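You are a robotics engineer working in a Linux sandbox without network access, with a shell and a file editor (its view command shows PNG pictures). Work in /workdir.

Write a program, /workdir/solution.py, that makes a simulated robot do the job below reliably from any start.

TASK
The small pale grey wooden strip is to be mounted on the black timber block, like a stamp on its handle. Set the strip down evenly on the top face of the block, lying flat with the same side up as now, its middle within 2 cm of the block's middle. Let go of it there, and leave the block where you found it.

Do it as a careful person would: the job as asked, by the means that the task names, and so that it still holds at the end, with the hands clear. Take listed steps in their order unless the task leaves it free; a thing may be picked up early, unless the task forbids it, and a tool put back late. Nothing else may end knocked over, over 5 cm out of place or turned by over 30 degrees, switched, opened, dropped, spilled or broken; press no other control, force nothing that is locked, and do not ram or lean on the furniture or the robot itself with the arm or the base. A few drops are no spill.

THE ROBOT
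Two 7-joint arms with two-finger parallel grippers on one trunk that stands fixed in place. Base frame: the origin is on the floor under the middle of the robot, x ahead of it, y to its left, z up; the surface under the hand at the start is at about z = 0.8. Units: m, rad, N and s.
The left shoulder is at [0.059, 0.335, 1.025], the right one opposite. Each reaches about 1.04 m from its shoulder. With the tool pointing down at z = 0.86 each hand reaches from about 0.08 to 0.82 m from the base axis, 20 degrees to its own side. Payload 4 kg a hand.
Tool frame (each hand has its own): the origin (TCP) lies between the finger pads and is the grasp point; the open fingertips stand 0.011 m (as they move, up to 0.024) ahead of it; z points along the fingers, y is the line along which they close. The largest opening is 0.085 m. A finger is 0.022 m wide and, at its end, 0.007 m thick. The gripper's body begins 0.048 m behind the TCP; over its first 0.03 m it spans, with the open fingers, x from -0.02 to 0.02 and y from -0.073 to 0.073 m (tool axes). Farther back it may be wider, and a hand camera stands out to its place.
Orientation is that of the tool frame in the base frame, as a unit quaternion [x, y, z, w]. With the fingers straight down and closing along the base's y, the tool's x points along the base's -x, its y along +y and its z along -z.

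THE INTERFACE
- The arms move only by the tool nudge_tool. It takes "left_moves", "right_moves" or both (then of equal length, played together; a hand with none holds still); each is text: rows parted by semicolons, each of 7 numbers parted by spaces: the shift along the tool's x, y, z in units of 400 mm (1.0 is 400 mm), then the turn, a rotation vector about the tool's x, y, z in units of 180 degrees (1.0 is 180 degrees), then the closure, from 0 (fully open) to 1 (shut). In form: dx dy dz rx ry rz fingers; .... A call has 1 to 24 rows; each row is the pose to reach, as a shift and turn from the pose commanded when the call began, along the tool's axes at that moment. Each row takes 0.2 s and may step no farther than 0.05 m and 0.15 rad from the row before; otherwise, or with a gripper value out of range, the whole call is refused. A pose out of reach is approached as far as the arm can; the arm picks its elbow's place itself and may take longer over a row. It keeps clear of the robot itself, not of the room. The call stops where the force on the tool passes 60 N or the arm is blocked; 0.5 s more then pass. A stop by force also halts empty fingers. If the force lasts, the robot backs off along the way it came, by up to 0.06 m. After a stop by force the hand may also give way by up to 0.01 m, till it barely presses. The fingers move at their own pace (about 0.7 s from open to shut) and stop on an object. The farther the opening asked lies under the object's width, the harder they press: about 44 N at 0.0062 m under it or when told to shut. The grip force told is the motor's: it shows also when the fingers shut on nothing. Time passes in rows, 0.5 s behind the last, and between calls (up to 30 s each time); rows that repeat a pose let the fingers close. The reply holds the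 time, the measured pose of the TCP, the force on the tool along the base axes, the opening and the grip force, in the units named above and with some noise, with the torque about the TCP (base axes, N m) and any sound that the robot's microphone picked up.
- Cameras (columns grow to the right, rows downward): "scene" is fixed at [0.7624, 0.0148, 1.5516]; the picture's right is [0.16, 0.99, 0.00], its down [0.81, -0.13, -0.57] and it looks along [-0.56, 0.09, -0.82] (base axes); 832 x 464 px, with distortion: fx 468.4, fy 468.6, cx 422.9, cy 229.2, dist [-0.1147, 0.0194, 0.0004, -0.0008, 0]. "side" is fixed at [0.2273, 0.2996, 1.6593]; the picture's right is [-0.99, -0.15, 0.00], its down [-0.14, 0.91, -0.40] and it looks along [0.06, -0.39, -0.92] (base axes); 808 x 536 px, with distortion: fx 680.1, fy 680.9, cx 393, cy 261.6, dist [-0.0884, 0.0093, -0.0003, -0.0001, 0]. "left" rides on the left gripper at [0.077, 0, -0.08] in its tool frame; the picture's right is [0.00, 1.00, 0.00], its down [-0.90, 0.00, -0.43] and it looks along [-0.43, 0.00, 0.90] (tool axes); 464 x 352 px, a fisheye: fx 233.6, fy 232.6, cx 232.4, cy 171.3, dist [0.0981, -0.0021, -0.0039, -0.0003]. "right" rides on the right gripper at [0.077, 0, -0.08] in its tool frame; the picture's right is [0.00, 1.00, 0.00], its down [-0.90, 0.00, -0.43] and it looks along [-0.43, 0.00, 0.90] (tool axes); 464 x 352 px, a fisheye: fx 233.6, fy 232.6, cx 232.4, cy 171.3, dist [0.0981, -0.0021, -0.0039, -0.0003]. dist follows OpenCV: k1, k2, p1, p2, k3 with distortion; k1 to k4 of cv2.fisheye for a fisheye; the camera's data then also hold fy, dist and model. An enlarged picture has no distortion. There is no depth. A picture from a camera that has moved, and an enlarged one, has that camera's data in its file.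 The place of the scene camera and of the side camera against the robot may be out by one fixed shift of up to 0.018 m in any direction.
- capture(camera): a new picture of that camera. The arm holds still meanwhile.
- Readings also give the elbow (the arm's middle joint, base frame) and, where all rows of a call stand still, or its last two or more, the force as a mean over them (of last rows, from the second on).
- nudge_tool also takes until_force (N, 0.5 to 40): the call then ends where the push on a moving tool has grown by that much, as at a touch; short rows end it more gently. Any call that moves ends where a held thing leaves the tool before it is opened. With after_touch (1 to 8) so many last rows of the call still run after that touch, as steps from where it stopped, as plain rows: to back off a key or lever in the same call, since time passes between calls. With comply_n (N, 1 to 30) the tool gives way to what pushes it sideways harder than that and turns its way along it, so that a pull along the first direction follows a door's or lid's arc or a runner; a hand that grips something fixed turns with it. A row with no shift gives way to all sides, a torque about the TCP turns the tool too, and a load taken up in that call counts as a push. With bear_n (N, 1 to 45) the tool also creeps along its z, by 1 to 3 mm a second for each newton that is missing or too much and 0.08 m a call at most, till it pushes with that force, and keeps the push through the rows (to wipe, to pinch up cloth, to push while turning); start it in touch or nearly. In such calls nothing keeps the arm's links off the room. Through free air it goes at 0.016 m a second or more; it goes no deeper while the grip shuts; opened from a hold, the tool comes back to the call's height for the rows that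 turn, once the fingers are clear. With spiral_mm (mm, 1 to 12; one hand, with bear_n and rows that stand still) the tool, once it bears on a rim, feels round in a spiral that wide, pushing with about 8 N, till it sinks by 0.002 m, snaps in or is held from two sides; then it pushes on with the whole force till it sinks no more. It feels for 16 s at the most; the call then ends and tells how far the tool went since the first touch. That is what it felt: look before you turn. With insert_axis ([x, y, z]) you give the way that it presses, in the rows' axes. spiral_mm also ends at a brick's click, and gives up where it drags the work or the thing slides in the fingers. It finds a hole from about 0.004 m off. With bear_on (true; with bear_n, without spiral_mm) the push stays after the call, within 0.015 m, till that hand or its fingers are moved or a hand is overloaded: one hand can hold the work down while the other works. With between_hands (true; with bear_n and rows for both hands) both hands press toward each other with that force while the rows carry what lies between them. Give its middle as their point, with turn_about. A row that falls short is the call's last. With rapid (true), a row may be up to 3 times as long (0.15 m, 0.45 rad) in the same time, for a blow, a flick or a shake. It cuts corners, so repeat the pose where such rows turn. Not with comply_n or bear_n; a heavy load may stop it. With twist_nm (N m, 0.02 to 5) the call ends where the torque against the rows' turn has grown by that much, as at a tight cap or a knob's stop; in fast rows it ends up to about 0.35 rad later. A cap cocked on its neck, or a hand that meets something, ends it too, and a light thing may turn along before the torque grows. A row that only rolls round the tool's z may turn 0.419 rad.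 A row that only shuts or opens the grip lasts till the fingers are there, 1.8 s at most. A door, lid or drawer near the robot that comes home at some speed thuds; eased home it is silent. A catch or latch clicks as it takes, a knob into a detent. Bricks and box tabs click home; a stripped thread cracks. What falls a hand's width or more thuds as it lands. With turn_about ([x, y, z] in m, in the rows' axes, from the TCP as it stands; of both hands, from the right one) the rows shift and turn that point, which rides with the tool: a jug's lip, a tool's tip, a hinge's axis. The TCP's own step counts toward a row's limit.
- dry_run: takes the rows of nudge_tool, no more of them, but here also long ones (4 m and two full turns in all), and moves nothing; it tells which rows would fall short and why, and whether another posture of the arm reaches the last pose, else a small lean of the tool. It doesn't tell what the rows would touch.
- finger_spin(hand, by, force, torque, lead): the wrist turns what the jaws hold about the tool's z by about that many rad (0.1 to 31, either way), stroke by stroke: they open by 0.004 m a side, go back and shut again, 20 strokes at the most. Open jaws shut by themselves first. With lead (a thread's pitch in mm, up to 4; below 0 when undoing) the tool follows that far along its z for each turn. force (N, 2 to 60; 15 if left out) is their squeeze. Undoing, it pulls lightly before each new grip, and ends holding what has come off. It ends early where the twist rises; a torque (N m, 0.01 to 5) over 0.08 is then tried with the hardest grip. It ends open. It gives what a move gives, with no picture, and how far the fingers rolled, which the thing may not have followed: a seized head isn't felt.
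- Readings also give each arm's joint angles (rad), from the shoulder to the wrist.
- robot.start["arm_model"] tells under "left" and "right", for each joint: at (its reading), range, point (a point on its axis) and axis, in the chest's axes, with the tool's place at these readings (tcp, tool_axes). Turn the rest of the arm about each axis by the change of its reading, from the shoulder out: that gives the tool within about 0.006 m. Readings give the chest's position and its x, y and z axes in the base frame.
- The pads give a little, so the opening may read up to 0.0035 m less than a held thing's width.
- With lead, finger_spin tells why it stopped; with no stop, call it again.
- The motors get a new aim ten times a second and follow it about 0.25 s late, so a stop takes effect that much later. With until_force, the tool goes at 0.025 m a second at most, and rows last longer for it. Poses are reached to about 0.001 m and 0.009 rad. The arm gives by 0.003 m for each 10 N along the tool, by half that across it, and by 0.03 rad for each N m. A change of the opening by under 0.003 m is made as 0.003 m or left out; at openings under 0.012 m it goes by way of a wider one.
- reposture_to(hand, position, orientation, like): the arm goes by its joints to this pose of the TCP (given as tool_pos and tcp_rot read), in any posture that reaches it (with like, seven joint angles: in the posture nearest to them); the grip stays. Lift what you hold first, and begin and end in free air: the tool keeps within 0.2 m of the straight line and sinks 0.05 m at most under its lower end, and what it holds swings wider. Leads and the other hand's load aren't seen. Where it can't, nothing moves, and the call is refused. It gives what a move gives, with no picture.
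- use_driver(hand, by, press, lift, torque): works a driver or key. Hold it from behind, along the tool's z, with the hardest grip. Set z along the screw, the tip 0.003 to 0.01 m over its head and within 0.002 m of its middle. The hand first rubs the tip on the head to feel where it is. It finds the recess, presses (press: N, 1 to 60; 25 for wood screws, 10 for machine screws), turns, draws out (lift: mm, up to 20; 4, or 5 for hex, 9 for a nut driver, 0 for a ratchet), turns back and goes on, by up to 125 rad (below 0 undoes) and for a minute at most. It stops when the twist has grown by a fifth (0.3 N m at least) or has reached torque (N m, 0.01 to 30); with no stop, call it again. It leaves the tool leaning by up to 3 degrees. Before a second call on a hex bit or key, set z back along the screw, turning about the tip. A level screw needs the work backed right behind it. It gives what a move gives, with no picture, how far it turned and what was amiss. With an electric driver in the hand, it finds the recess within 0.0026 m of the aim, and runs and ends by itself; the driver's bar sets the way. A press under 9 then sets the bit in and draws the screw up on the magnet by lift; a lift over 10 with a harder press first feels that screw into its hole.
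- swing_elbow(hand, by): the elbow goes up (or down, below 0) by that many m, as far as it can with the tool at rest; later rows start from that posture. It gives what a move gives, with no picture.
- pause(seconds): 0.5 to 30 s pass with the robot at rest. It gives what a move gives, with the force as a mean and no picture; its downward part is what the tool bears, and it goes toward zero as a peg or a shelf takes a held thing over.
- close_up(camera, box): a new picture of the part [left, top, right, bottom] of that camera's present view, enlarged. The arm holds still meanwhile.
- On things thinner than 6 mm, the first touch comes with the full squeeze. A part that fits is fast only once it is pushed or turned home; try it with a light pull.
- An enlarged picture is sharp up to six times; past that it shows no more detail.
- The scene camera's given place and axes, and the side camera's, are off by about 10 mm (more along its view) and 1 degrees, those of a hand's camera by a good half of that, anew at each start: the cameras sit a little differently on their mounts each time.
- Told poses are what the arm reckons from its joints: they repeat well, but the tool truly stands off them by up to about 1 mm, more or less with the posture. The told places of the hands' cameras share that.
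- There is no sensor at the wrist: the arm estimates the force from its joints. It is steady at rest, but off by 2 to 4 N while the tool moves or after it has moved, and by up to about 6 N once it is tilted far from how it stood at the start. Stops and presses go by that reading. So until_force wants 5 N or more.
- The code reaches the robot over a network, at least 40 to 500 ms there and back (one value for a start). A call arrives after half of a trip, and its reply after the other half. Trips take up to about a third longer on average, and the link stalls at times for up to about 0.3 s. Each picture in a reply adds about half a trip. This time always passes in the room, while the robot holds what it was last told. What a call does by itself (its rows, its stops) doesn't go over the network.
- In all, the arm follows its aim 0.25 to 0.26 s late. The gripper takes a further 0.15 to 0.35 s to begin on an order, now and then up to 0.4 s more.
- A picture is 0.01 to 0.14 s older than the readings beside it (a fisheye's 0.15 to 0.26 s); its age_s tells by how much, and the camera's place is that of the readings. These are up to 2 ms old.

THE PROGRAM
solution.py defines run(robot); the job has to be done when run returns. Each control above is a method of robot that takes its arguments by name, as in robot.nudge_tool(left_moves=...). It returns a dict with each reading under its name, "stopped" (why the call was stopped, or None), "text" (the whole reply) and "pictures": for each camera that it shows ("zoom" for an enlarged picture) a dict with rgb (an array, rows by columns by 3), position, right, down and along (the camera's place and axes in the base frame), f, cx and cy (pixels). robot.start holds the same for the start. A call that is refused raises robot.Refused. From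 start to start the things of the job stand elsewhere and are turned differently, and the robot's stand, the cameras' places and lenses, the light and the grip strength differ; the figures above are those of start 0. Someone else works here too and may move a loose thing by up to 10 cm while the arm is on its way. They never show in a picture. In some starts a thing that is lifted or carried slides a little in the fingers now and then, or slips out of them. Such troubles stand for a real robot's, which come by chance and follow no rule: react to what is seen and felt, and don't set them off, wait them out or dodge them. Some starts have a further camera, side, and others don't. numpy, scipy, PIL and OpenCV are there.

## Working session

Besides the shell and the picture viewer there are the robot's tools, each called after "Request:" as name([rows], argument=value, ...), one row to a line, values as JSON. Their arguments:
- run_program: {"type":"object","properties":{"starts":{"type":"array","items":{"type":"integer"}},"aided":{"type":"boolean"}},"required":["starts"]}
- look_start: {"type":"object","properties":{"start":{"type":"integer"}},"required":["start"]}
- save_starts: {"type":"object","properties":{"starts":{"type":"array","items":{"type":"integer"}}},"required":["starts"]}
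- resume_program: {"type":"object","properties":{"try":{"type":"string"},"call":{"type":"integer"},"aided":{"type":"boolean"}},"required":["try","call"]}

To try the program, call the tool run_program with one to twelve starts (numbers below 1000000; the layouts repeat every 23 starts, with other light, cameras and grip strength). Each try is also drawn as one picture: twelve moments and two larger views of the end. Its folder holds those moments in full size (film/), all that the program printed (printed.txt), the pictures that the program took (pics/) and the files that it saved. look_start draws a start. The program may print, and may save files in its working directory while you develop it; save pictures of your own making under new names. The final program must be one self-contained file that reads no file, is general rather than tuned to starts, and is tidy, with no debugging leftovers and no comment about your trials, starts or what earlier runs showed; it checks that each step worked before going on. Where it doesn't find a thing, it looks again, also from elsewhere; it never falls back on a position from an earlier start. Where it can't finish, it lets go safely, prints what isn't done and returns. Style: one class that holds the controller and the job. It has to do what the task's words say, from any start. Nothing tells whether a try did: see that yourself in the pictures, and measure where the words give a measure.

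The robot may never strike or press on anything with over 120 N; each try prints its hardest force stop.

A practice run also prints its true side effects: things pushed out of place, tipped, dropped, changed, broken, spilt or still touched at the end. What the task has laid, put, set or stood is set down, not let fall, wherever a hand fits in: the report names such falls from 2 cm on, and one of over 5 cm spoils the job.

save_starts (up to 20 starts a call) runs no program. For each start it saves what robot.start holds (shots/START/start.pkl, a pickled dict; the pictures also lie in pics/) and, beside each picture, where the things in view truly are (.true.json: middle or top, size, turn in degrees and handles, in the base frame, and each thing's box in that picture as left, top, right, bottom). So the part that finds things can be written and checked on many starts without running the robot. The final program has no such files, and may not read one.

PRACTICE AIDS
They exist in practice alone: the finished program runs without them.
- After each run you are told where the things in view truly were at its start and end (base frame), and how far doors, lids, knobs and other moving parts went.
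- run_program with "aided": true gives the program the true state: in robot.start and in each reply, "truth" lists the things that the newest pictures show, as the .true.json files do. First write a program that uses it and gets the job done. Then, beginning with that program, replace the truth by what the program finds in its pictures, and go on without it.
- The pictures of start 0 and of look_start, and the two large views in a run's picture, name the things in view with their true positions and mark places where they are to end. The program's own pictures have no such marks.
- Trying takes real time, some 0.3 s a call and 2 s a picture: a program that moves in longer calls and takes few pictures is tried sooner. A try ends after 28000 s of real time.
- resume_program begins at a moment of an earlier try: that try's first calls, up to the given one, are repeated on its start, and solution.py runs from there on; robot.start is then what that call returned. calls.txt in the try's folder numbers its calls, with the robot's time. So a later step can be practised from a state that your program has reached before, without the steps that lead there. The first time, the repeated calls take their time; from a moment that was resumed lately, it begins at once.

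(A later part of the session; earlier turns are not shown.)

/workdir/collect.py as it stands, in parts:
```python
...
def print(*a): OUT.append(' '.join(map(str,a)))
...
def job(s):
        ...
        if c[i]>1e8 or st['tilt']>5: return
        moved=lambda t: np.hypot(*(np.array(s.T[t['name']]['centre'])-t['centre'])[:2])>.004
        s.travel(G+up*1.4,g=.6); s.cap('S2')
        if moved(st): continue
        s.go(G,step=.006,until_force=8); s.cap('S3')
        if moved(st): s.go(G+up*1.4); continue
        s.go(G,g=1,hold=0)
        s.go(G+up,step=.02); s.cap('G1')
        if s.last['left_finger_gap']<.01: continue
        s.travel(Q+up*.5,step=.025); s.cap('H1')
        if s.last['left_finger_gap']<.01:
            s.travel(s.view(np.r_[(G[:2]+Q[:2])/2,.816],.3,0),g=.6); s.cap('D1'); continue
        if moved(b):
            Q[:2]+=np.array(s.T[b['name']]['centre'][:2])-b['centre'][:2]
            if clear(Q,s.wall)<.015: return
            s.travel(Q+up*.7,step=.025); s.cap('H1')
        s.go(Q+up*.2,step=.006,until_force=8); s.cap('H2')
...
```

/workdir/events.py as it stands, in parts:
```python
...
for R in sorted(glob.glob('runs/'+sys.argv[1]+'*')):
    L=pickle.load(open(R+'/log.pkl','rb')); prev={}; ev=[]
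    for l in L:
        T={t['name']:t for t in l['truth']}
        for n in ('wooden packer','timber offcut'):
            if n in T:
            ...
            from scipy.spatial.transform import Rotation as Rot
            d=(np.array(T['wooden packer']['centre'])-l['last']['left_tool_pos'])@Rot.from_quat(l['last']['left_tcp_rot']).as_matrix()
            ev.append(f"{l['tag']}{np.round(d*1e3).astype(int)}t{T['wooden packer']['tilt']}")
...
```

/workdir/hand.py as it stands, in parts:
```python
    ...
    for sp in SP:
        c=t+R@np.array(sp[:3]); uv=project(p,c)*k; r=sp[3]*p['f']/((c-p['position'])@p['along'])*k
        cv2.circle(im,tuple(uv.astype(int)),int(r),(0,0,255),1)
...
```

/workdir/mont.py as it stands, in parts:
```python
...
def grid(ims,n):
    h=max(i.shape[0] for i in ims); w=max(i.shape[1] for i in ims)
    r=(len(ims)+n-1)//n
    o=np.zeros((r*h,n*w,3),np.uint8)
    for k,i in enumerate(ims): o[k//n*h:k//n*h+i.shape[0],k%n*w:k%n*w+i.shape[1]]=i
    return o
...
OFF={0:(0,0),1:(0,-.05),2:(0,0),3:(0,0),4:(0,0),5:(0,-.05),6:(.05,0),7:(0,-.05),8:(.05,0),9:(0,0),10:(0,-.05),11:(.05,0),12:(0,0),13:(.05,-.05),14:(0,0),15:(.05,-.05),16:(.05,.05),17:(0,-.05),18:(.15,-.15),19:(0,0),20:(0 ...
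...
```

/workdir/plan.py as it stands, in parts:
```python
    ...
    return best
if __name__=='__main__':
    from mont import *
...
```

```bash
cd /workdir && cat > per.py <<'E'
import numpy as np, cv2, pickle, itertools, glob
from scipy.optimize import least_squares
from scipy.spatial.transform import Rotation as Rot
from scipy import ndimage as ndi
BENCH=0.8
def blur(a,s): return cv2.GaussianBlur(a,(0,0),s)
class Per:
    def __init__(s): s.mount=np.zeros(6)
    def view(s,l):
        v=dict(l['pic']); v['axes']=np.stack([v['right'],v['down'],v['along']],1)
        v['tcp']=np.array(l['last']['left_tool_pos']); v['tool']=Rot.from_quat(l['last']['left_tcp_rot']).as_matrix(); v['gap']=l['last']['left_finger_gap']
        v['log']=np.log(v['rgb'].astype(np.float32)+8); v['tag']=l['tag']; v['truth']={t['name']:t for t in l['truth']}; v['q']=l['q']
        v['free']=s.handmask(v)
        return v
    def camera(s,v,m=None):
        m=s.mount if m is None else m
        return v['position']+v['axes']@m[:3], v['axes']@Rot.from_rotvec(m[3:]).as_matrix()
    def project(s,v,P):
        c,A=s.camera(v); d=(P-c)@A
        r=np.hypot(d[...,0],d[...,1])+1e-9; t=np.minimum(np.arctan2(r,d[...,2]),1.5); k=v['dist']; t2=t*t
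        sc=t*(1+t2*(k[0]+t2*(k[1]+t2*(k[2]+t2*k[3]))))/r
        return np.stack([v['f']*d[...,0]*sc+v['cx'],v['fy']*d[...,1]*sc+v['cy']],-1).astype(np.float32)
    def handmask(s,v,pad=0.002):
        m=np.ones(v['rgb'].shape[:2],np.uint8); g=v['gap']/2
        tip=0.024-0.013*(v['gap']/0.085)**2
        for side in (-1,1):
            for part in ([(.011,g,tip),(.011,g+.008,tip),(.011,g,-.02),(.011,g+.008,-.02)],
                         [(.02,g-.004,-.012),(.02,g+.014,-.012),(.02,.002,-.07),(.02,.024,-.07)],
                         [(.014,g+.004,-.012),(.014,g+.03,-.016),(.014,.072,-.06),(.014,.072,-.085),(.014,0,-.085)],
                         [(.04,0,-.054),(.04,.04,-.054),(.04,0,-.09),(.04,.04,-.09)]):
                P=np.array([(sx*x,side*y,z) for x,y,z in part for sx in (-1,1)])
                uv=s.project(v,v['tcp']+P@v['tool'].T)
                cv2.fillConvexPoly(m,cv2.convexHull(np.round(uv).astype(np.int32)),0)
        return cv2.erode(m,np.ones((7,7),np.uint8))
    def plane(s,c,half,res,z):
        ax=[np.arange(-round(h/res),round(h/res)+1)*res+a for a,h in zip(c,np.broadcast_to(half,2))]
        X,Y=np.meshgrid(*ax,indexing='ij'); return np.stack([X,Y,np.full_like(X,z)],-1)
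    def rect(s,v,P,key='log',slant=1.1):
        uv=s.project(v,P); im=cv2.remap(v[key],uv,None,cv2.INTER_LINEAR,borderMode=cv2.BORDER_REPLICATE)
        ok=cv2.remap(v['free'],uv,None,cv2.INTER_NEAREST)>0
        d=s.camera(v)[0]-P
        return im,ok&(np.hypot(d[...,0],d[...,1])<np.tan(slant)*d[...,2])
    def calibrate(s,views):
        res,h=0.0015,14
        P=s.plane((.45,.05),(.3,.42),res,BENCH)
        for search in (24,5):
            ims=[]
            for v in views:
                im,ok=s.rect(v,P,slant=.9); g=im.mean(2); ims.append((blur(g,1.2)-blur(g,5),cv2.erode(ok.astype(np.uint8),np.ones((2*h+1,)*2))))
            M=[]; e=h+search
            for a,b in itertools.combinations(range(len(views)),2):
                pa,pb=[],[]
                for i in range(e,P.shape[0]-e,18):
                    for j in range(e,P.shape[1]-e,18):
                        if not(ims[a][1][i,j] and ims[b][1][i,j]): continue
                        r=cv2.matchTemplate(ims[b][0][i-e:i+e+1,j-e:j+e+1],ims[a][0][i-h:i+h+1,j-h:j+h+1],cv2.TM_CCOEFF_NORMED)
                        y,x=np.unravel_index(r.argmax(),r.shape)
                        if r[y,x]<.55 or min(x,y)==0 or max(x,y)==2*search: continue
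                        if ims[a][0][i-h:i+h+1,j-h:j+h+1].std()>.12: continue
                        sub=lambda l,m,n:(l-n)/(2*(l-2*m+n))
                        pa.append(P[i,j]); pb.append(P[i,j]+res*np.array([y-search+sub(*r[y-1:y+2,x]),x-search+sub(*r[y,x-1:x+2]),0]))
                if pa: M.append([(views[k],(np.array(p)-s.camera(views[k])[0])@s.camera(views[k])[1]) for k,p in((a,pa),(b,pb))])
            if not M: return 0,0,0
            def hit(v,d,m):
                c,A=s.camera(v,m); d=d@A.T; return c[:2]+d[:,:2]*((BENCH-c[2])/d[:,2:])
            def res_(m): return np.concatenate([(hit(*a,m)-hit(*b,m)).ravel() for a,b in M]+[m*[.06,.06,.06,.025,.025,.025]])
            m=s.mount
            for f in (.004,.0007): r=least_squares(res_,m,loss='cauchy',f_scale=f,x_scale=.01); m=r.x
            s.mount=m
        e=np.abs(r.fun[:-6]); return len(e)//2,np.median(e)*1e3,(e<.001).mean()
def load(R):
    p=Per(); L=pickle.load(open(R+'/log.pkl','rb')); return p,[p.view(l) for l in L]
if __name__=='__main__':
    import time
    np.set_printoptions(suppress=True,linewidth=200)
    for R in sorted(glob.glob('runs/00[5-9]_*')):
        p,V=load(R); U=[v for v in V if v['tag'] in('V1','V2','V3')]
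        if len(U)<3: continue
        t=time.time(); r=p.calibrate(U); m=p.mount.copy(); t=time.time()-t
        U=[v for v in V if v['tag'] in('start','V1','V2','V3','V4','B1','B2','S1')]; r2=p.calibrate(U); 
        print(R[5:].ljust(12),np.round(r,2),np.round(p.mount[:3]*1e3,1),np.round(np.degrees(p.mount[3:]),2),'diff',np.round((m-p.mount)[:3]*1e3,1),np.round(np.degrees((m-p.mount)[3:]),2),r2[0],round(t,1))
E
python per.py
```

```text
005_start1   [451.     0.15   0.95] [3.9 1.2 1.1] [-0.12  0.47 -0.21] diff [ 0.2  0.6 -6.4] [ 0.04  0.09 -0.33] 860 0.5
005_start15  [520.     0.12   0.98] [  0.8  -0.7 -17.4] [-0.43 -0.56  0.03] diff [ 1.2  1.7 -8.2] [ 0.14 -0.06 -0.07] 2205 0.4
005_start18  [447.     0.16   0.96] [-2.6  3.5  3. ] [ 0.22 -0.04  0.57] diff [ 0.5 -0.4  6.7] [ 0.01 -0.19  0.54] 1412 0.4
005_start20  [428.     0.11   0.97] [ 2.8 -4.5 -1.8] [ 0.45 -0.06 -0.56] diff [ 0.7  1.  -3.4] [ 0.08 -0.09  0.28] 1733 0.4
006_start1   [448.     0.15   0.97] [3.6 0.8 0.7] [-0.18  0.49 -0.11] diff [ 0.3  0.8 -5.6] [ 0.09  0.09 -0.43] 1975 0.4
006_start11  [470.     0.18   0.94] [-0.5 -1.1  7.1] [-0.35 -0.13  0.59] diff [ 1.7  1.3 -6.4] [ 0.05 -0.28  0.79] 1967 0.4
006_start13  [486.     0.11   0.97] [-1.4  2.1 -3.1] [0.4  0.09 0.2 ] diff [ 0.5  0.9 -1. ] [ 0.11 -0.03 -0.04] 2564 0.4
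006_start17  [408.     0.23   0.96] [ 0.1 -0.4  7.9] [0.25 0.28 0.41] diff [2.3 0.4 1.9] [-0.04 -0.55  1.6 ] 1985 0.4
006_start18  [452.     0.16   0.96] [-2.4  3.2  3.3] [ 0.21 -0.06  0.58] diff [-0.5 -0.5  6.8] [ 0.05  0.03 -0.12] 1410 0.4
006_start20  [439.     0.12   0.96] [ 2.9 -4.7 -1.7] [ 0.43 -0.08 -0.56] diff [ 1.   1.5 -6.2] [ 0.12 -0.09  0.26] 1762 0.5
006_start5   [426.     0.15   0.95] [1.6 1.9 2.4] [-0.11  0.19  0.52] diff [ 1.5  1.6 -6.7] [ 0.1  -0.17  0.32] 1905 0.4
007_start16  [316.     0.16   0.9 ] [ 5.9 -1.8  9.9] [0.61 0.23 0.11] diff [0.4 1.2 1. ] [ 0.18 -0.05  0.05] 1858 0.3
007_start19  [312.     0.19   0.91] [-3.2 -1.1 12.1] [ 0.24  0.39 -0.24] diff [0.2 0.7 0.3] [ 0.1  -0.02 -0.09] 2110 0.4
007_start21  [343.     0.09   0.97] [ 0.9 -5.8  8.1] [0.34 0.05 0.18] diff [ 0.4  0.6 -0.7] [ 0.07 -0.04  0.  ] 1339 0.4
007_start25  [345.     0.17   0.93] [ 6.5  0.6 -1.7] [-0.36 -0.23  0.19] diff [0.4 0.3 0.7] [ 0.04 -0.05  0.05] 1649 0.3
007_start27  [331.     0.11   0.93] [-2.7 -0.  -0.9] [-0.48 -0.1   0.63] diff [ 0.3  0.8 -0.3] [ 0.1  -0.04 -0.04] 2211 0.4
007_start29  [376.     0.11   0.87] [0.7 0.2 5.9] [ 0.05  0.41 -0.23] diff [0.6 0.6 0.1] [ 0.08 -0.07  0.02] 2018 0.4
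007_start30  [376.     0.17   0.92] [3.8 4.1 8.1] [ 0.03  0.44 -0.02] diff [0.3 0.6 0.1] [ 0.1  -0.01 -0.18] 1686 0.4
007_start31  [369.     0.23   0.89] [ 6.1 -0.2 -0.1] [-0.25  0.24 -0.35] diff [0.7 0.7 0.5] [ 0.09 -0.08 -0.04] 2233 0.3
007_start32  [341.     0.16   0.89] [0.8 2.9 1.5] [ 0.5   0.61 -0.38] diff [0.1 0.1 0.2] [ 0.01 -0.01 -0.03] 2107 0.3
007_start33  [382.     0.13   0.93] [ 7.3 -3.   3.6] [-0.34  0.05 -0.58] diff [ 0.6  0.1 -0.7] [ 0.01 -0.08  0.07] 2195 0.4
007_start35  [350.     0.12   0.9 ] [  0.5   1.6 -12. ] [-0.11  0.09  0.13] diff [ 0.2  0.5 -0.5] [ 0.08 -0.02  0.05] 2536 0.4
007_start37  [327.     0.15   0.89] [5.2 5.2 6.5] [-0.01  0.21 -0.11] diff [0.2 0.7 0.2] [ 0.1  -0.03 -0.06] 2141 0.4
```

```bash
cd /workdir && cat > data.py <<'E'
import glob,pickle,os,numpy as np
from per import *
from mont import OFF
def runs(pat='00[5-9]_*'):
    C=pickle.load(open('cal.pkl','rb')) if os.path.exists('cal.pkl') else {}
    for R in sorted(glob.glob('runs/'+pat)):
        if not os.path.exists(R+'/log.pkl'): continue
        p,V=load(R)
        if len(V)<8: continue
        if R not in C:
            p.calibrate([v for v in V if v['tag'] in(('V1','V2','V3') if R>='runs/007' else ('start','V1','V2','V3','V4','B1','B2','S1'))]); C[R]=p.mount; pickle.dump(C,open('cal.pkl','wb'))
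        p.mount=C[R]; p.layout=int(R.split('start')[1])%23; p.wall=np.array([.42,-.205])+OFF[p.layout]
        yield R[5:],p,V
def show(im,ok=None,g=.7,k=1.15):
    o=(np.clip((np.clip(np.exp(im)-8,0,255)/255)**g*k,0,1)*255).astype(np.uint8)
    if ok is not None: o=o*ok[...,None].astype(np.uint8)
    return np.ascontiguousarray(o[::-1,::-1,::-1])
E
cat > t1.py <<'E'
from data import *
from mont import grid
ims=[]
for R,p,V in runs('007*'):
    v=[v for v in V if v['tag']=='V2'][0]
    P=p.plane((.5,-.2),(.3,.22),.0015,.8); im,ok=p.rect(v,P); o=show(im,ok)
    w=(P[-1,-1,:2]-p.wall)/.0015; cv2.circle(o,(int(w[1]),int(w[0])),4,(0,0,255),1); cv2.putText(o,R[4:],(5,20),0,.6,(0,255,255)); ims.append(o)
cv2.imwrite('v/m.png',grid(ims,6))
E
python t1.py
```

```text
(no output)
```

View /workdir/v/m.png

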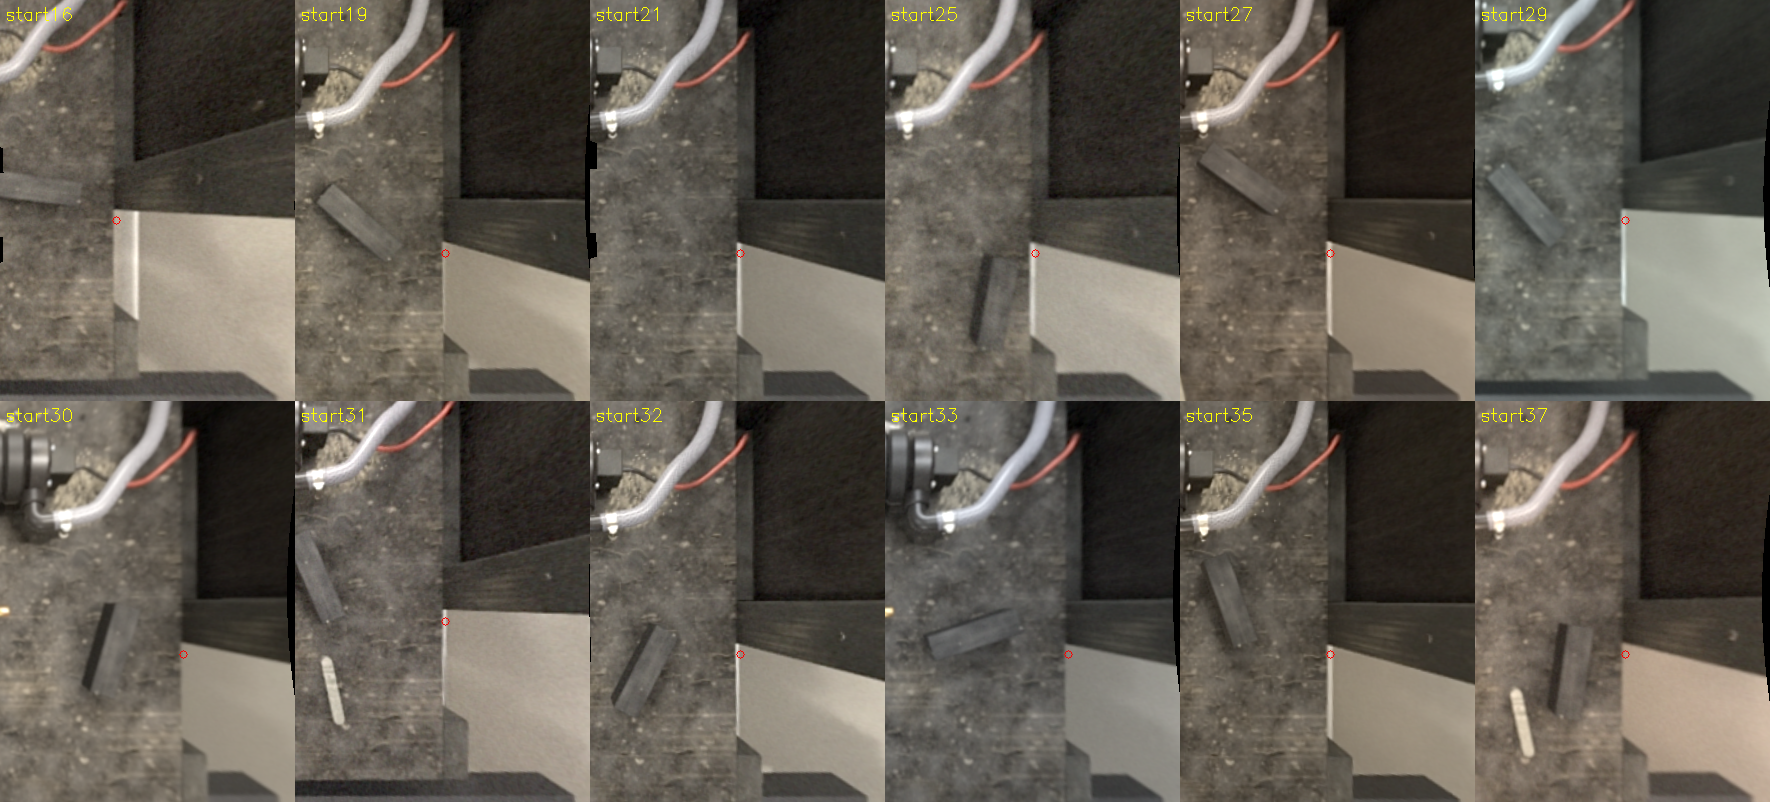

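```bash
cd /workdir && cat > t2.py <<'E'
from data import *
from mont import grid
ims=[]
def n8(a,lo,hi,ok): return np.ascontiguousarray(np.repeat((np.clip((a-lo)/(hi-lo),0,1)*255*ok).astype(np.uint8)[::-1,::-1,None],3,2))
rows=[[],[],[],[]]
for R,p,V in runs():
    if R not in('005_start15','006_start1','006_start18','006_start17','007_start31','007_start29','007_start21','007_start25'): continue
    v=[v for v in V if v['tag']=='B1'][0]
    b=v['truth']['timber offcut']['centre']
    P=p.plane(b[:2],(.115,.115),.001,.836); im,ok=p.rect(v,P); o=show(im,ok); cv2.putText(o,R[4:],(5,20),0,.6,(0,255,255))
    g=im.mean(2); c=blur(im[...,2]-im[...,0],2); T=np.log(blur(np.abs(blur(g,1.2)-blur(g,4)),3))
    T2=np.log(blur(np.abs(blur(g,2.5)-blur(g,6)),3))
    rows[0].append(o); rows[1].append(n8(c-np.median(c[ok]),-.12,.12,ok)); rows[2].append(n8(T-np.median(T[ok]),-1.5,1,ok)); rows[3].append(n8(g-np.median(g[ok]),-.6,.4,ok))
cv2.imwrite('v/m.png',grid(sum(rows,[]),len(rows[0])))
E
python t2.py
```

```text
(no output)
```

View /workdir/v/m.png

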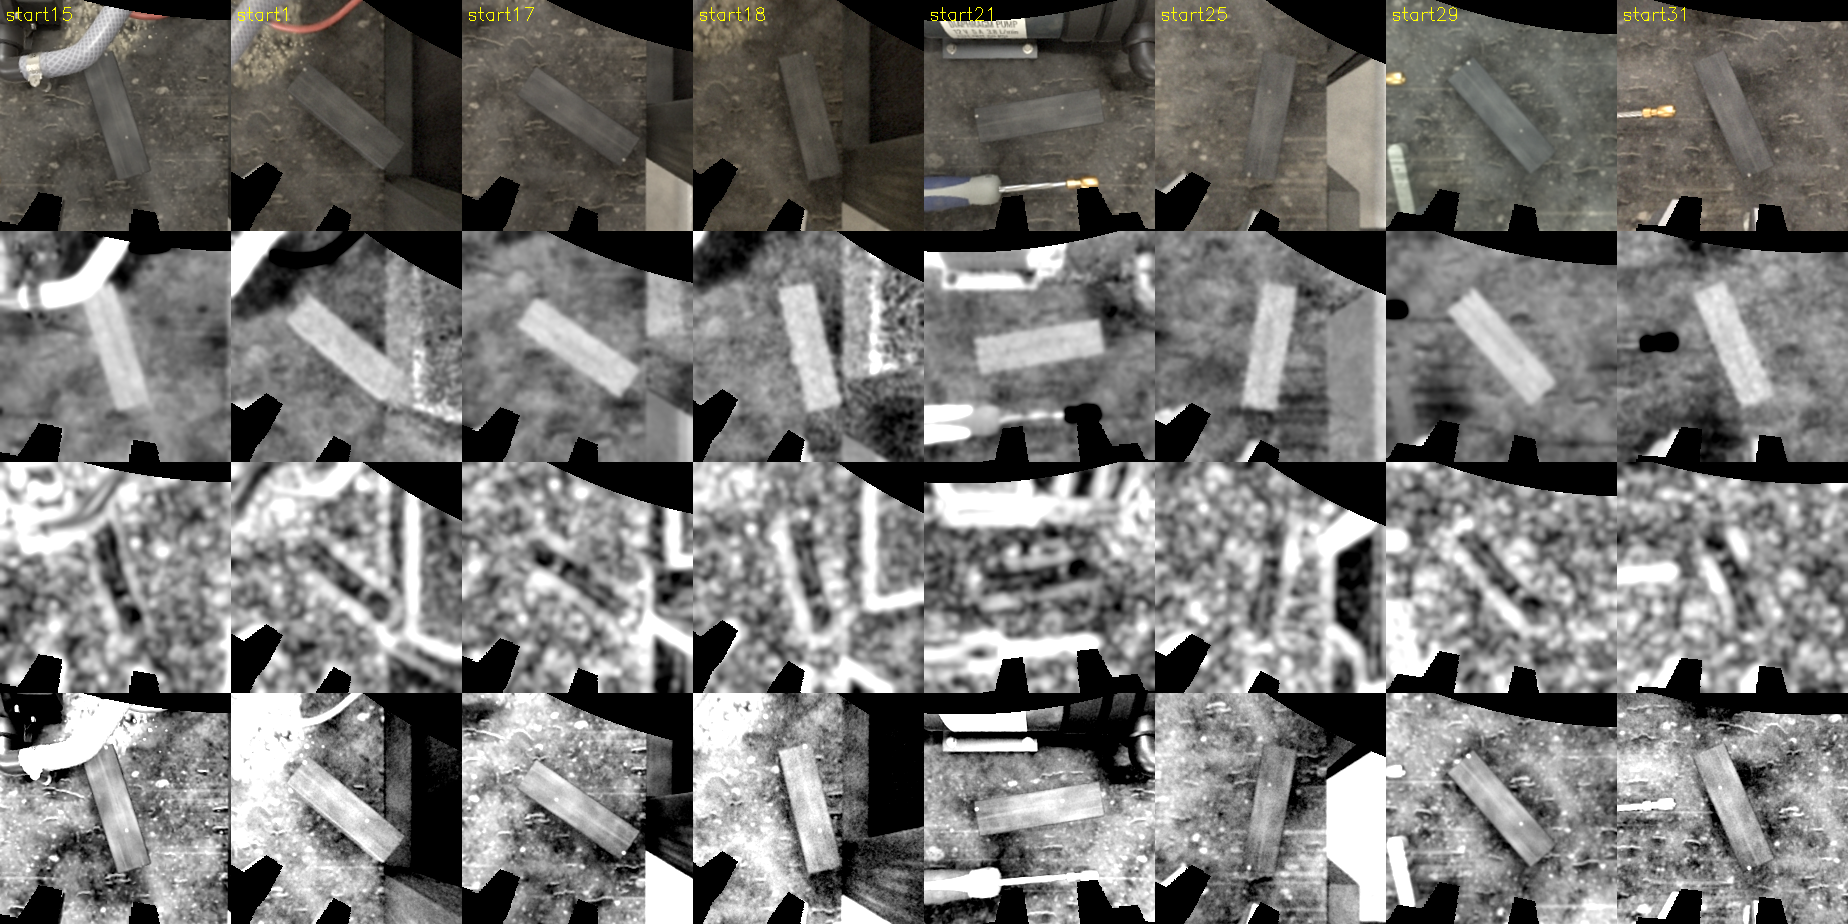

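```bash
cd /workdir && cat > fin.py <<'E'
from data import *
import data,per
from scipy.optimize import minimize
STRIP=dict(name='wooden packer',size=(.097,.016,.016),corner=.008)
BLOCK=dict(name='timber offcut',size=(.128,.036,.036),corner=.001)
def ramp(a,lo,hi): return np.clip((a-lo)/(hi-lo),0,1)
def outline(thing,pose,xy):
    c,s=np.cos(pose[2]),np.sin(pose[2]); dx,dy=xy[...,0]-pose[0],xy[...,1]-pose[1]; r=thing['corner']
    a=abs(c*dx+s*dy)-thing['size'][0]/2+r; b=abs(c*dy-s*dx)-thing['size'][1]/2+r
    return np.hypot(np.maximum(a,0),np.maximum(b,0))+np.minimum(np.maximum(a,b),0)-r
class F(Per):
    def prep(s,v):
        rgb=v['rgb'].astype(np.float32)+2
        soft=blur(rgb,1.5)
        v['tone']=np.dstack([np.log(rgb.mean(2)+6),np.log(soft[...,2]/soft[...,0])])
        t,ok=s.rect(v,s.plane((.43,.05),(.22,.3),.004,BENCH),'tone'); t=t[ok]
        level=np.percentile(t[:,0],40); tint=np.median(t[abs(t[:,0]-level)<.25,1])
        v['tone']-=np.float32([level,tint])
    def evidence(s,v,P,thing):
        if 'tone' not in v: s.prep(v)
        t,ok=s.rect(v,P,'tone'); light,blue=t[...,0],t[...,1]
        if thing is STRIP: return ramp(light,.3,.7)*ramp(abs(blue-.03),.3,.15),ok*1.
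        return ramp(blue,.02,.08)*ramp(blue,.35,.25),ok*ramp(light,.7,.45)
    def candidates(s,views,thing,top,centre,half,n=3):
        res=.002; P=s.plane(centre,half,res,top); E=[s.evidence(v,P,thing) for v in views]
        tot=sum(w for m,w in E); seen=np.minimum(tot,1).astype(np.float32); like=(sum(m*w for m,w in E)/np.maximum(tot,1)).astype(np.float32)
        K=s.plane((0,0),thing['size'][0]/2+.025,res,0); S=[]; yaws=np.radians(np.arange(0,180,5))
        for yaw in yaws:
            d=outline(thing,(0,0,yaw),K); part=[]
            for k in (d<-.001,(d>.004)&(d<.018)):
                k=(k/k.sum()).astype(np.float32); f=lambda a:cv2.filter2D(a,-1,k,borderType=cv2.BORDER_CONSTANT)
                part.append((f(like),f(seen)))
            (a,wa),(b,wb)=part
            S.append(a/np.maximum(wa,.8)-(b+.3*(1-wb)))
        S=np.array(S); best=S.max(0); out=[]
        best[P[...,1]<s.wall[1]+.008]=-1
        for _ in range(n):
            i=np.unravel_index(best.argmax(),best.shape); out.append((np.r_[P[i][:2],yaws[S[:,i[0],i[1]].argmax()]],best[i]))
            best[np.linalg.norm(P-P[i],axis=-1)<.04]=-1
        return out
    def fit(s,views,thing,top,pose):
        P=s.plane(pose[:2],thing['size'][0]/2+.04,.0015,top); near=outline(thing,pose,P)<.035; T=[]
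        for v in views:
            m,w=s.evidence(v,P,thing); use=near&(w>0); c=s.camera(v)[0]; p=P[use]
            T.append((p[:,:2]+np.linspace(0,1,5)[:,None,None]*(p-c)[:,:2]*thing['size'][2]/(c[2]-top),m[use],w[use]))
        rays,m,w=np.concatenate([t[0] for t in T],1).astype(np.float32),np.concatenate([t[1] for t in T]),np.concatenate([t[2] for t in T])
        scale=np.array([1,1,15.])*.004
        def cost(x):
            d=outline(thing,pose+x*scale,rays)
            return -(w*(ramp(d.min(0),.0015,-.0015)*m+ramp(d[0],.0015,-.0015)*(m-1))).sum()
        x=minimize(cost,np.zeros(3),method='Nelder-Mead',options=dict(initial_simplex=np.r_[np.zeros((1,3)),np.eye(3)],xatol=.04,fatol=1e9)).x
        pose=pose+x*scale; d=outline(thing,pose,rays); a=w*(d[0]<-.001); b=w*((d.min(0)>.002)&(d.min(0)<.012))
        full=(outline(thing,pose,P)<-.001).sum()
        return pose,(a@m)/(a.sum()+1),(b@m)/(b.sum()+1),a.sum()/full
    def find_wall(s,v):
        C=s.plane((.5,-.25),(.2,.17),.003,BENCH); g=blur(v['log'].mean(2),.7)
        def at(o): 
            uv=s.project(v,C+o); return cv2.remap(g,uv,None,cv2.INTER_LINEAR,borderMode=cv2.BORDER_REPLICATE)
        e=.004
        edge=np.mean([np.minimum(at([-t,-e,0])-at([-t,e,0]),.7) for t in np.linspace(.01,.12,12)],0)
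        post=np.mean([np.minimum(at([-e,0,t])-at([e,0,t]),.7) for t in np.linspace(.01,.12,12)],0)
        S=edge+post; i=np.unravel_index(S.argmax(),S.shape)
        return C[i][:2],edge[i],post[i]
data.load=lambda R:(lambda p:(p,[p.view(l) for l in pickle.load(open(R+'/log.pkl','rb'))]))(F())
def true(v,thing,V=None):
    t=v['truth'].get(thing['name'])
    if t is None:
        i=[id(u) for u in V].index(id(v)); t=[u['truth'][thing['name']] for u in V[i:] if thing['name'] in u['truth']][0]
    return np.r_[t['centre'][:2],np.radians(t['yaw']-(78 if thing is STRIP else 0))]
def err(p,t):
    d=p-t; c,s=np.cos(t[2]),np.sin(t[2]); return np.round([1e3*(c*d[0]+s*d[1]),1e3*(c*d[1]-s*d[0]),np.degrees((d[2]+np.pi/2)%np.pi-np.pi/2)],1)
np.set_printoptions(suppress=True,linewidth=200,precision=2)
E
cat > t3.py <<'E'
from fin import *
import time
for R,p,V in runs():
    U=[v for v in V if v['tag'] in('V1','V2','V3')]; o=R.ljust(12)
    w=p.find_wall(U[[v['tag'] for v in U].index('V2')] if R>'007' else [v for v in V if v['tag']=='V4'][0]); o+=f"wall {np.round((w[0]-p.wall)*1e3)} {w[1]:.2f} {w[2]:.2f}"
    if R<'007': U+=[v for v in V if v['tag']=='V4']
    t=time.time()
    for th in (STRIP,BLOCK):
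        top=.8+th['size'][2]; C=p.candidates(U,th,top,(.47,0),(.34,.45)); o+=' |'
        f=p.fit(U,th,top,C[0][0]); o+=f" {np.array([c[1] for c in C])} {err(f[0],true(U[0],th,V))} {np.array(f[1:])}"
    print(o,round(time.time()-t,1))
E
python t3.py
```

```text
005_start15 wall [18.  5.] 0.50 0.70 | [0.93 0.76 0.7 ] [ 0.2 -0.   0.4] [0.98 0.01 2.84] | [0.82 0.62 0.55] [-0.3 -1.  -0. ] [0.96 0.11 3.69] 2.9
005_start18 wall [17.  3.] 0.55 0.70 | [0.91 0.67 0.58] [ 0.6 -1.5  0. ] [0.93 0.   3.56] | [0.9  0.59 0.54] [ 0.3  1.8 -0.7] [0.95 0.04 1.2 ] 2.7
005_start20 wall [17.  2.] 0.49 0.70 | [0.87 0.68 0.62] [-1.4 -0.6  0.4] [0.92 0.   1.  ] | [0.9  0.69 0.61] [ 0.8  0.9 -0.8] [0.97 0.12 3.01] 2.5
006_start1  wall [20.  5.] 0.52 0.70 | [0.94 0.65 0.63] [-0.3  0.6  0.3] [0.97 0.01 3.42] | [0.66 0.62 0.61] [-568.5 -275.7   33.8] [0.86 0.03 0.63] 2.6
006_start11 wall [18.  3.] 0.57 0.70 | [0.96 0.86 0.74] [-0.6  0.7  0.1] [1.   0.   2.54] | [0.91 0.57 0.56] [-2.2 -0.1 -0.7] [0.97 0.07 3.77] 2.7
006_start13 wall [18.  2.] 0.54 0.70 | [0.9  0.86 0.74] [-0.1 -0.4  0.4] [0.98 0.04 3.  ] | [0.84 0.55 0.53] [-0.5 -0.5  0.2] [0.88 0.04 3.35] 2.7
006_start17 wall [20.  5.] 0.54 0.68 | [0.96 0.71 0.69] [-0.8 -0.3  0.2] [1.   0.02 2.65] | [0.95 0.61 0.6 ] [-0.1  0.5 -0.7] [0.96 0.01 3.33] 2.8
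006_start18 wall [17.  3.] 0.55 0.70 | [0.91 0.68 0.57] [ 0.5 -1.4 -0. ] [0.94 0.   3.61] | [0.91 0.59 0.54] [ 0.3  1.8 -0.4] [0.95 0.04 1.19] 2.8
006_start20 wall [17.  2.] 0.48 0.70 | [0.88 0.68 0.62] [-1.3 -1.   0.4] [0.91 0.   1.  ] | [0.9  0.68 0.61] [ 0.5  1.  -1. ] [0.96 0.12 3.  ] 2.8
006_start5  wall [20.  5.] 0.54 0.69 | [0.95 0.75 0.75] [0.6 1.4 0.6] [0.99 0.01 2.33] | [0.82 0.6  0.59] [-0.4 -2.9  0.6] [0.86 0.03 3.88] 2.9
007_start16 wall [18.  7.] 0.58 0.70 | [0.96 0.82 0.8 ] [ 0.1 -0.   0.6] [0.97 0.   2.06] | [0.91 0.62 0.58] [ 0.7 -0.4  0.5] [0.98 0.07 2.99] 2.6
007_start19 wall [17.  6.] 0.50 0.70 | [0.98 0.8  0.76] [ 0.8 -1.3  0.4] [1.   0.   1.75] | [0.91 0.64 0.62] [ 0.6 -1.5  0. ] [0.96 0.04 3.  ] 2.5
007_start21 wall [14.  6.] 0.68 0.70 | [0.97 0.67 0.66] [-0.2  1.1  0.3] [1.   0.   1.89] | [0.98 0.67 0.62] [-0.6  1.   0.3] [0.98 0.01 1.61] 2.3
007_start25 wall [17.  9.] 0.68 0.70 | [0.9  0.77 0.76] [1.  1.3 0.2] [0.94 0.   1.03] | [0.78 0.67 0.65] [-0.4  4.1 -0.8] [0.83 0.02 2.97] 2.5
007_start27 wall [17.  6.] 0.69 0.70 | [0.98 0.76 0.71] [ 0.8 -0.1  0.4] [1.   0.01 1.24] | [0.94 0.64 0.61] [ 0.5 -1.6 -0.4] [0.98 0.05 3.  ] 2.4
007_start29 wall [15.  6.] 0.69 0.70 | [0.97 0.84 0.82] [ 0.5 -0.3  0.5] [0.99 0.   2.43] | [0.88 0.55 0.54] [-0.8 -0.5 -0. ] [0.98 0.03 3.  ] 2.2
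007_start30 wall [20.  5.] 0.39 0.70 | [0.91 0.78 0.72] [ 0.5 -0.7  0.4] [0.94 0.   1.  ] | [0.93 0.65 0.64] [ 3.1  0.2 -0.8] [0.97 0.06 3.  ] 2.4
007_start31 wall [18.  6.] 0.61 0.70 | [0.96 0.77 0.72] [ 1.7 -1.1  0.3] [1.   0.02 3.  ] | [0.9  0.57 0.57] [ 2.2 -1.8 -0.2] [0.98 0.1  3.  ] 2.5
007_start32 wall [20.  9.] 0.66 0.70 | [0.97 0.77 0.73] [-0.4  1.4  0.4] [1.   0.   2.43] | [0.9  0.68 0.6 ] [-0.6 -1.9  0.1] [0.96 0.04 3.  ] 2.5
007_start33 wall [17.  5.] 0.39 0.70 | [0.98 0.79 0.77] [0.1 0.7 0.3] [1. 0. 2.] | [0.88 0.67 0.63] [-0.5 -0.9  0.1] [0.97 0.11 3.  ] 2.7
007_start35 wall [14.  6.] 0.70 0.70 | [0.96 0.77 0.67] [-0.8  1.2  0.2] [1.   0.01 1.95] | [0.85 0.69 0.64] [ 0.6 -1.3 -0.7] [0.97 0.14 3.  ] 2.6
007_start37 wall [20.  6.] 0.49 0.70 | [0.98 0.75 0.66] [ 0.8 -0.3  0.2] [1.   0.01 2.88] | [0.87 0.68 0.6 ] [ 3.3  0.3 -0.1] [0.93 0.09 3.  ] 2.5
```

```bash
cd /workdir && cat > t4.py <<'E'
from fin import *
from mont import grid
ims=[]
for R,p,V in runs():
    if R not in('006_start1','006_start11','007_start16','007_start29','007_start25'): continue
    U=[v for v in V if v['tag'] in('V1','V2','V3')]
    if R<'007': U+=[v for v in V if v['tag']=='V4']
    for th in (STRIP,BLOCK):
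        top=.8+th['size'][2]; C=p.candidates(U,th,top,(.47,0),(.34,.45),4)
        P=p.plane((.47,0),(.34,.45),.002,top); E=[p.evidence(v,P,th) for v in U]; tot=sum(w for m,w in E)
        like=sum(m*w for m,w in E)/np.maximum(tot,1); o=np.dstack([like,like,like]); o[...,0]+=.4*(1-np.minimum(tot,1)); o=np.ascontiguousarray((np.clip(o,0,1)*255).astype(np.uint8)[::-1,::-1])
        for c,sc in C:
            f=p.fit(U,th,top,c); w=(P[-1,-1,:2]-c[:2])/.002; cv2.circle(o,(int(w[1]),int(w[0])),3,(0,0,255),-1); cv2.putText(o,'%.2f %.2f %.2f'%(sc,f[1],f[2]),(int(w[1])-50,int(w[0])+15),0,.45,(0,255,0))
        cv2.putText(o,R[4:],(5,20),0,.6,(0,255,255)); ims.append(o)
cv2.imwrite('v/m.png',grid(ims,4))
E
python t4.py
```

```text
(no output)
```

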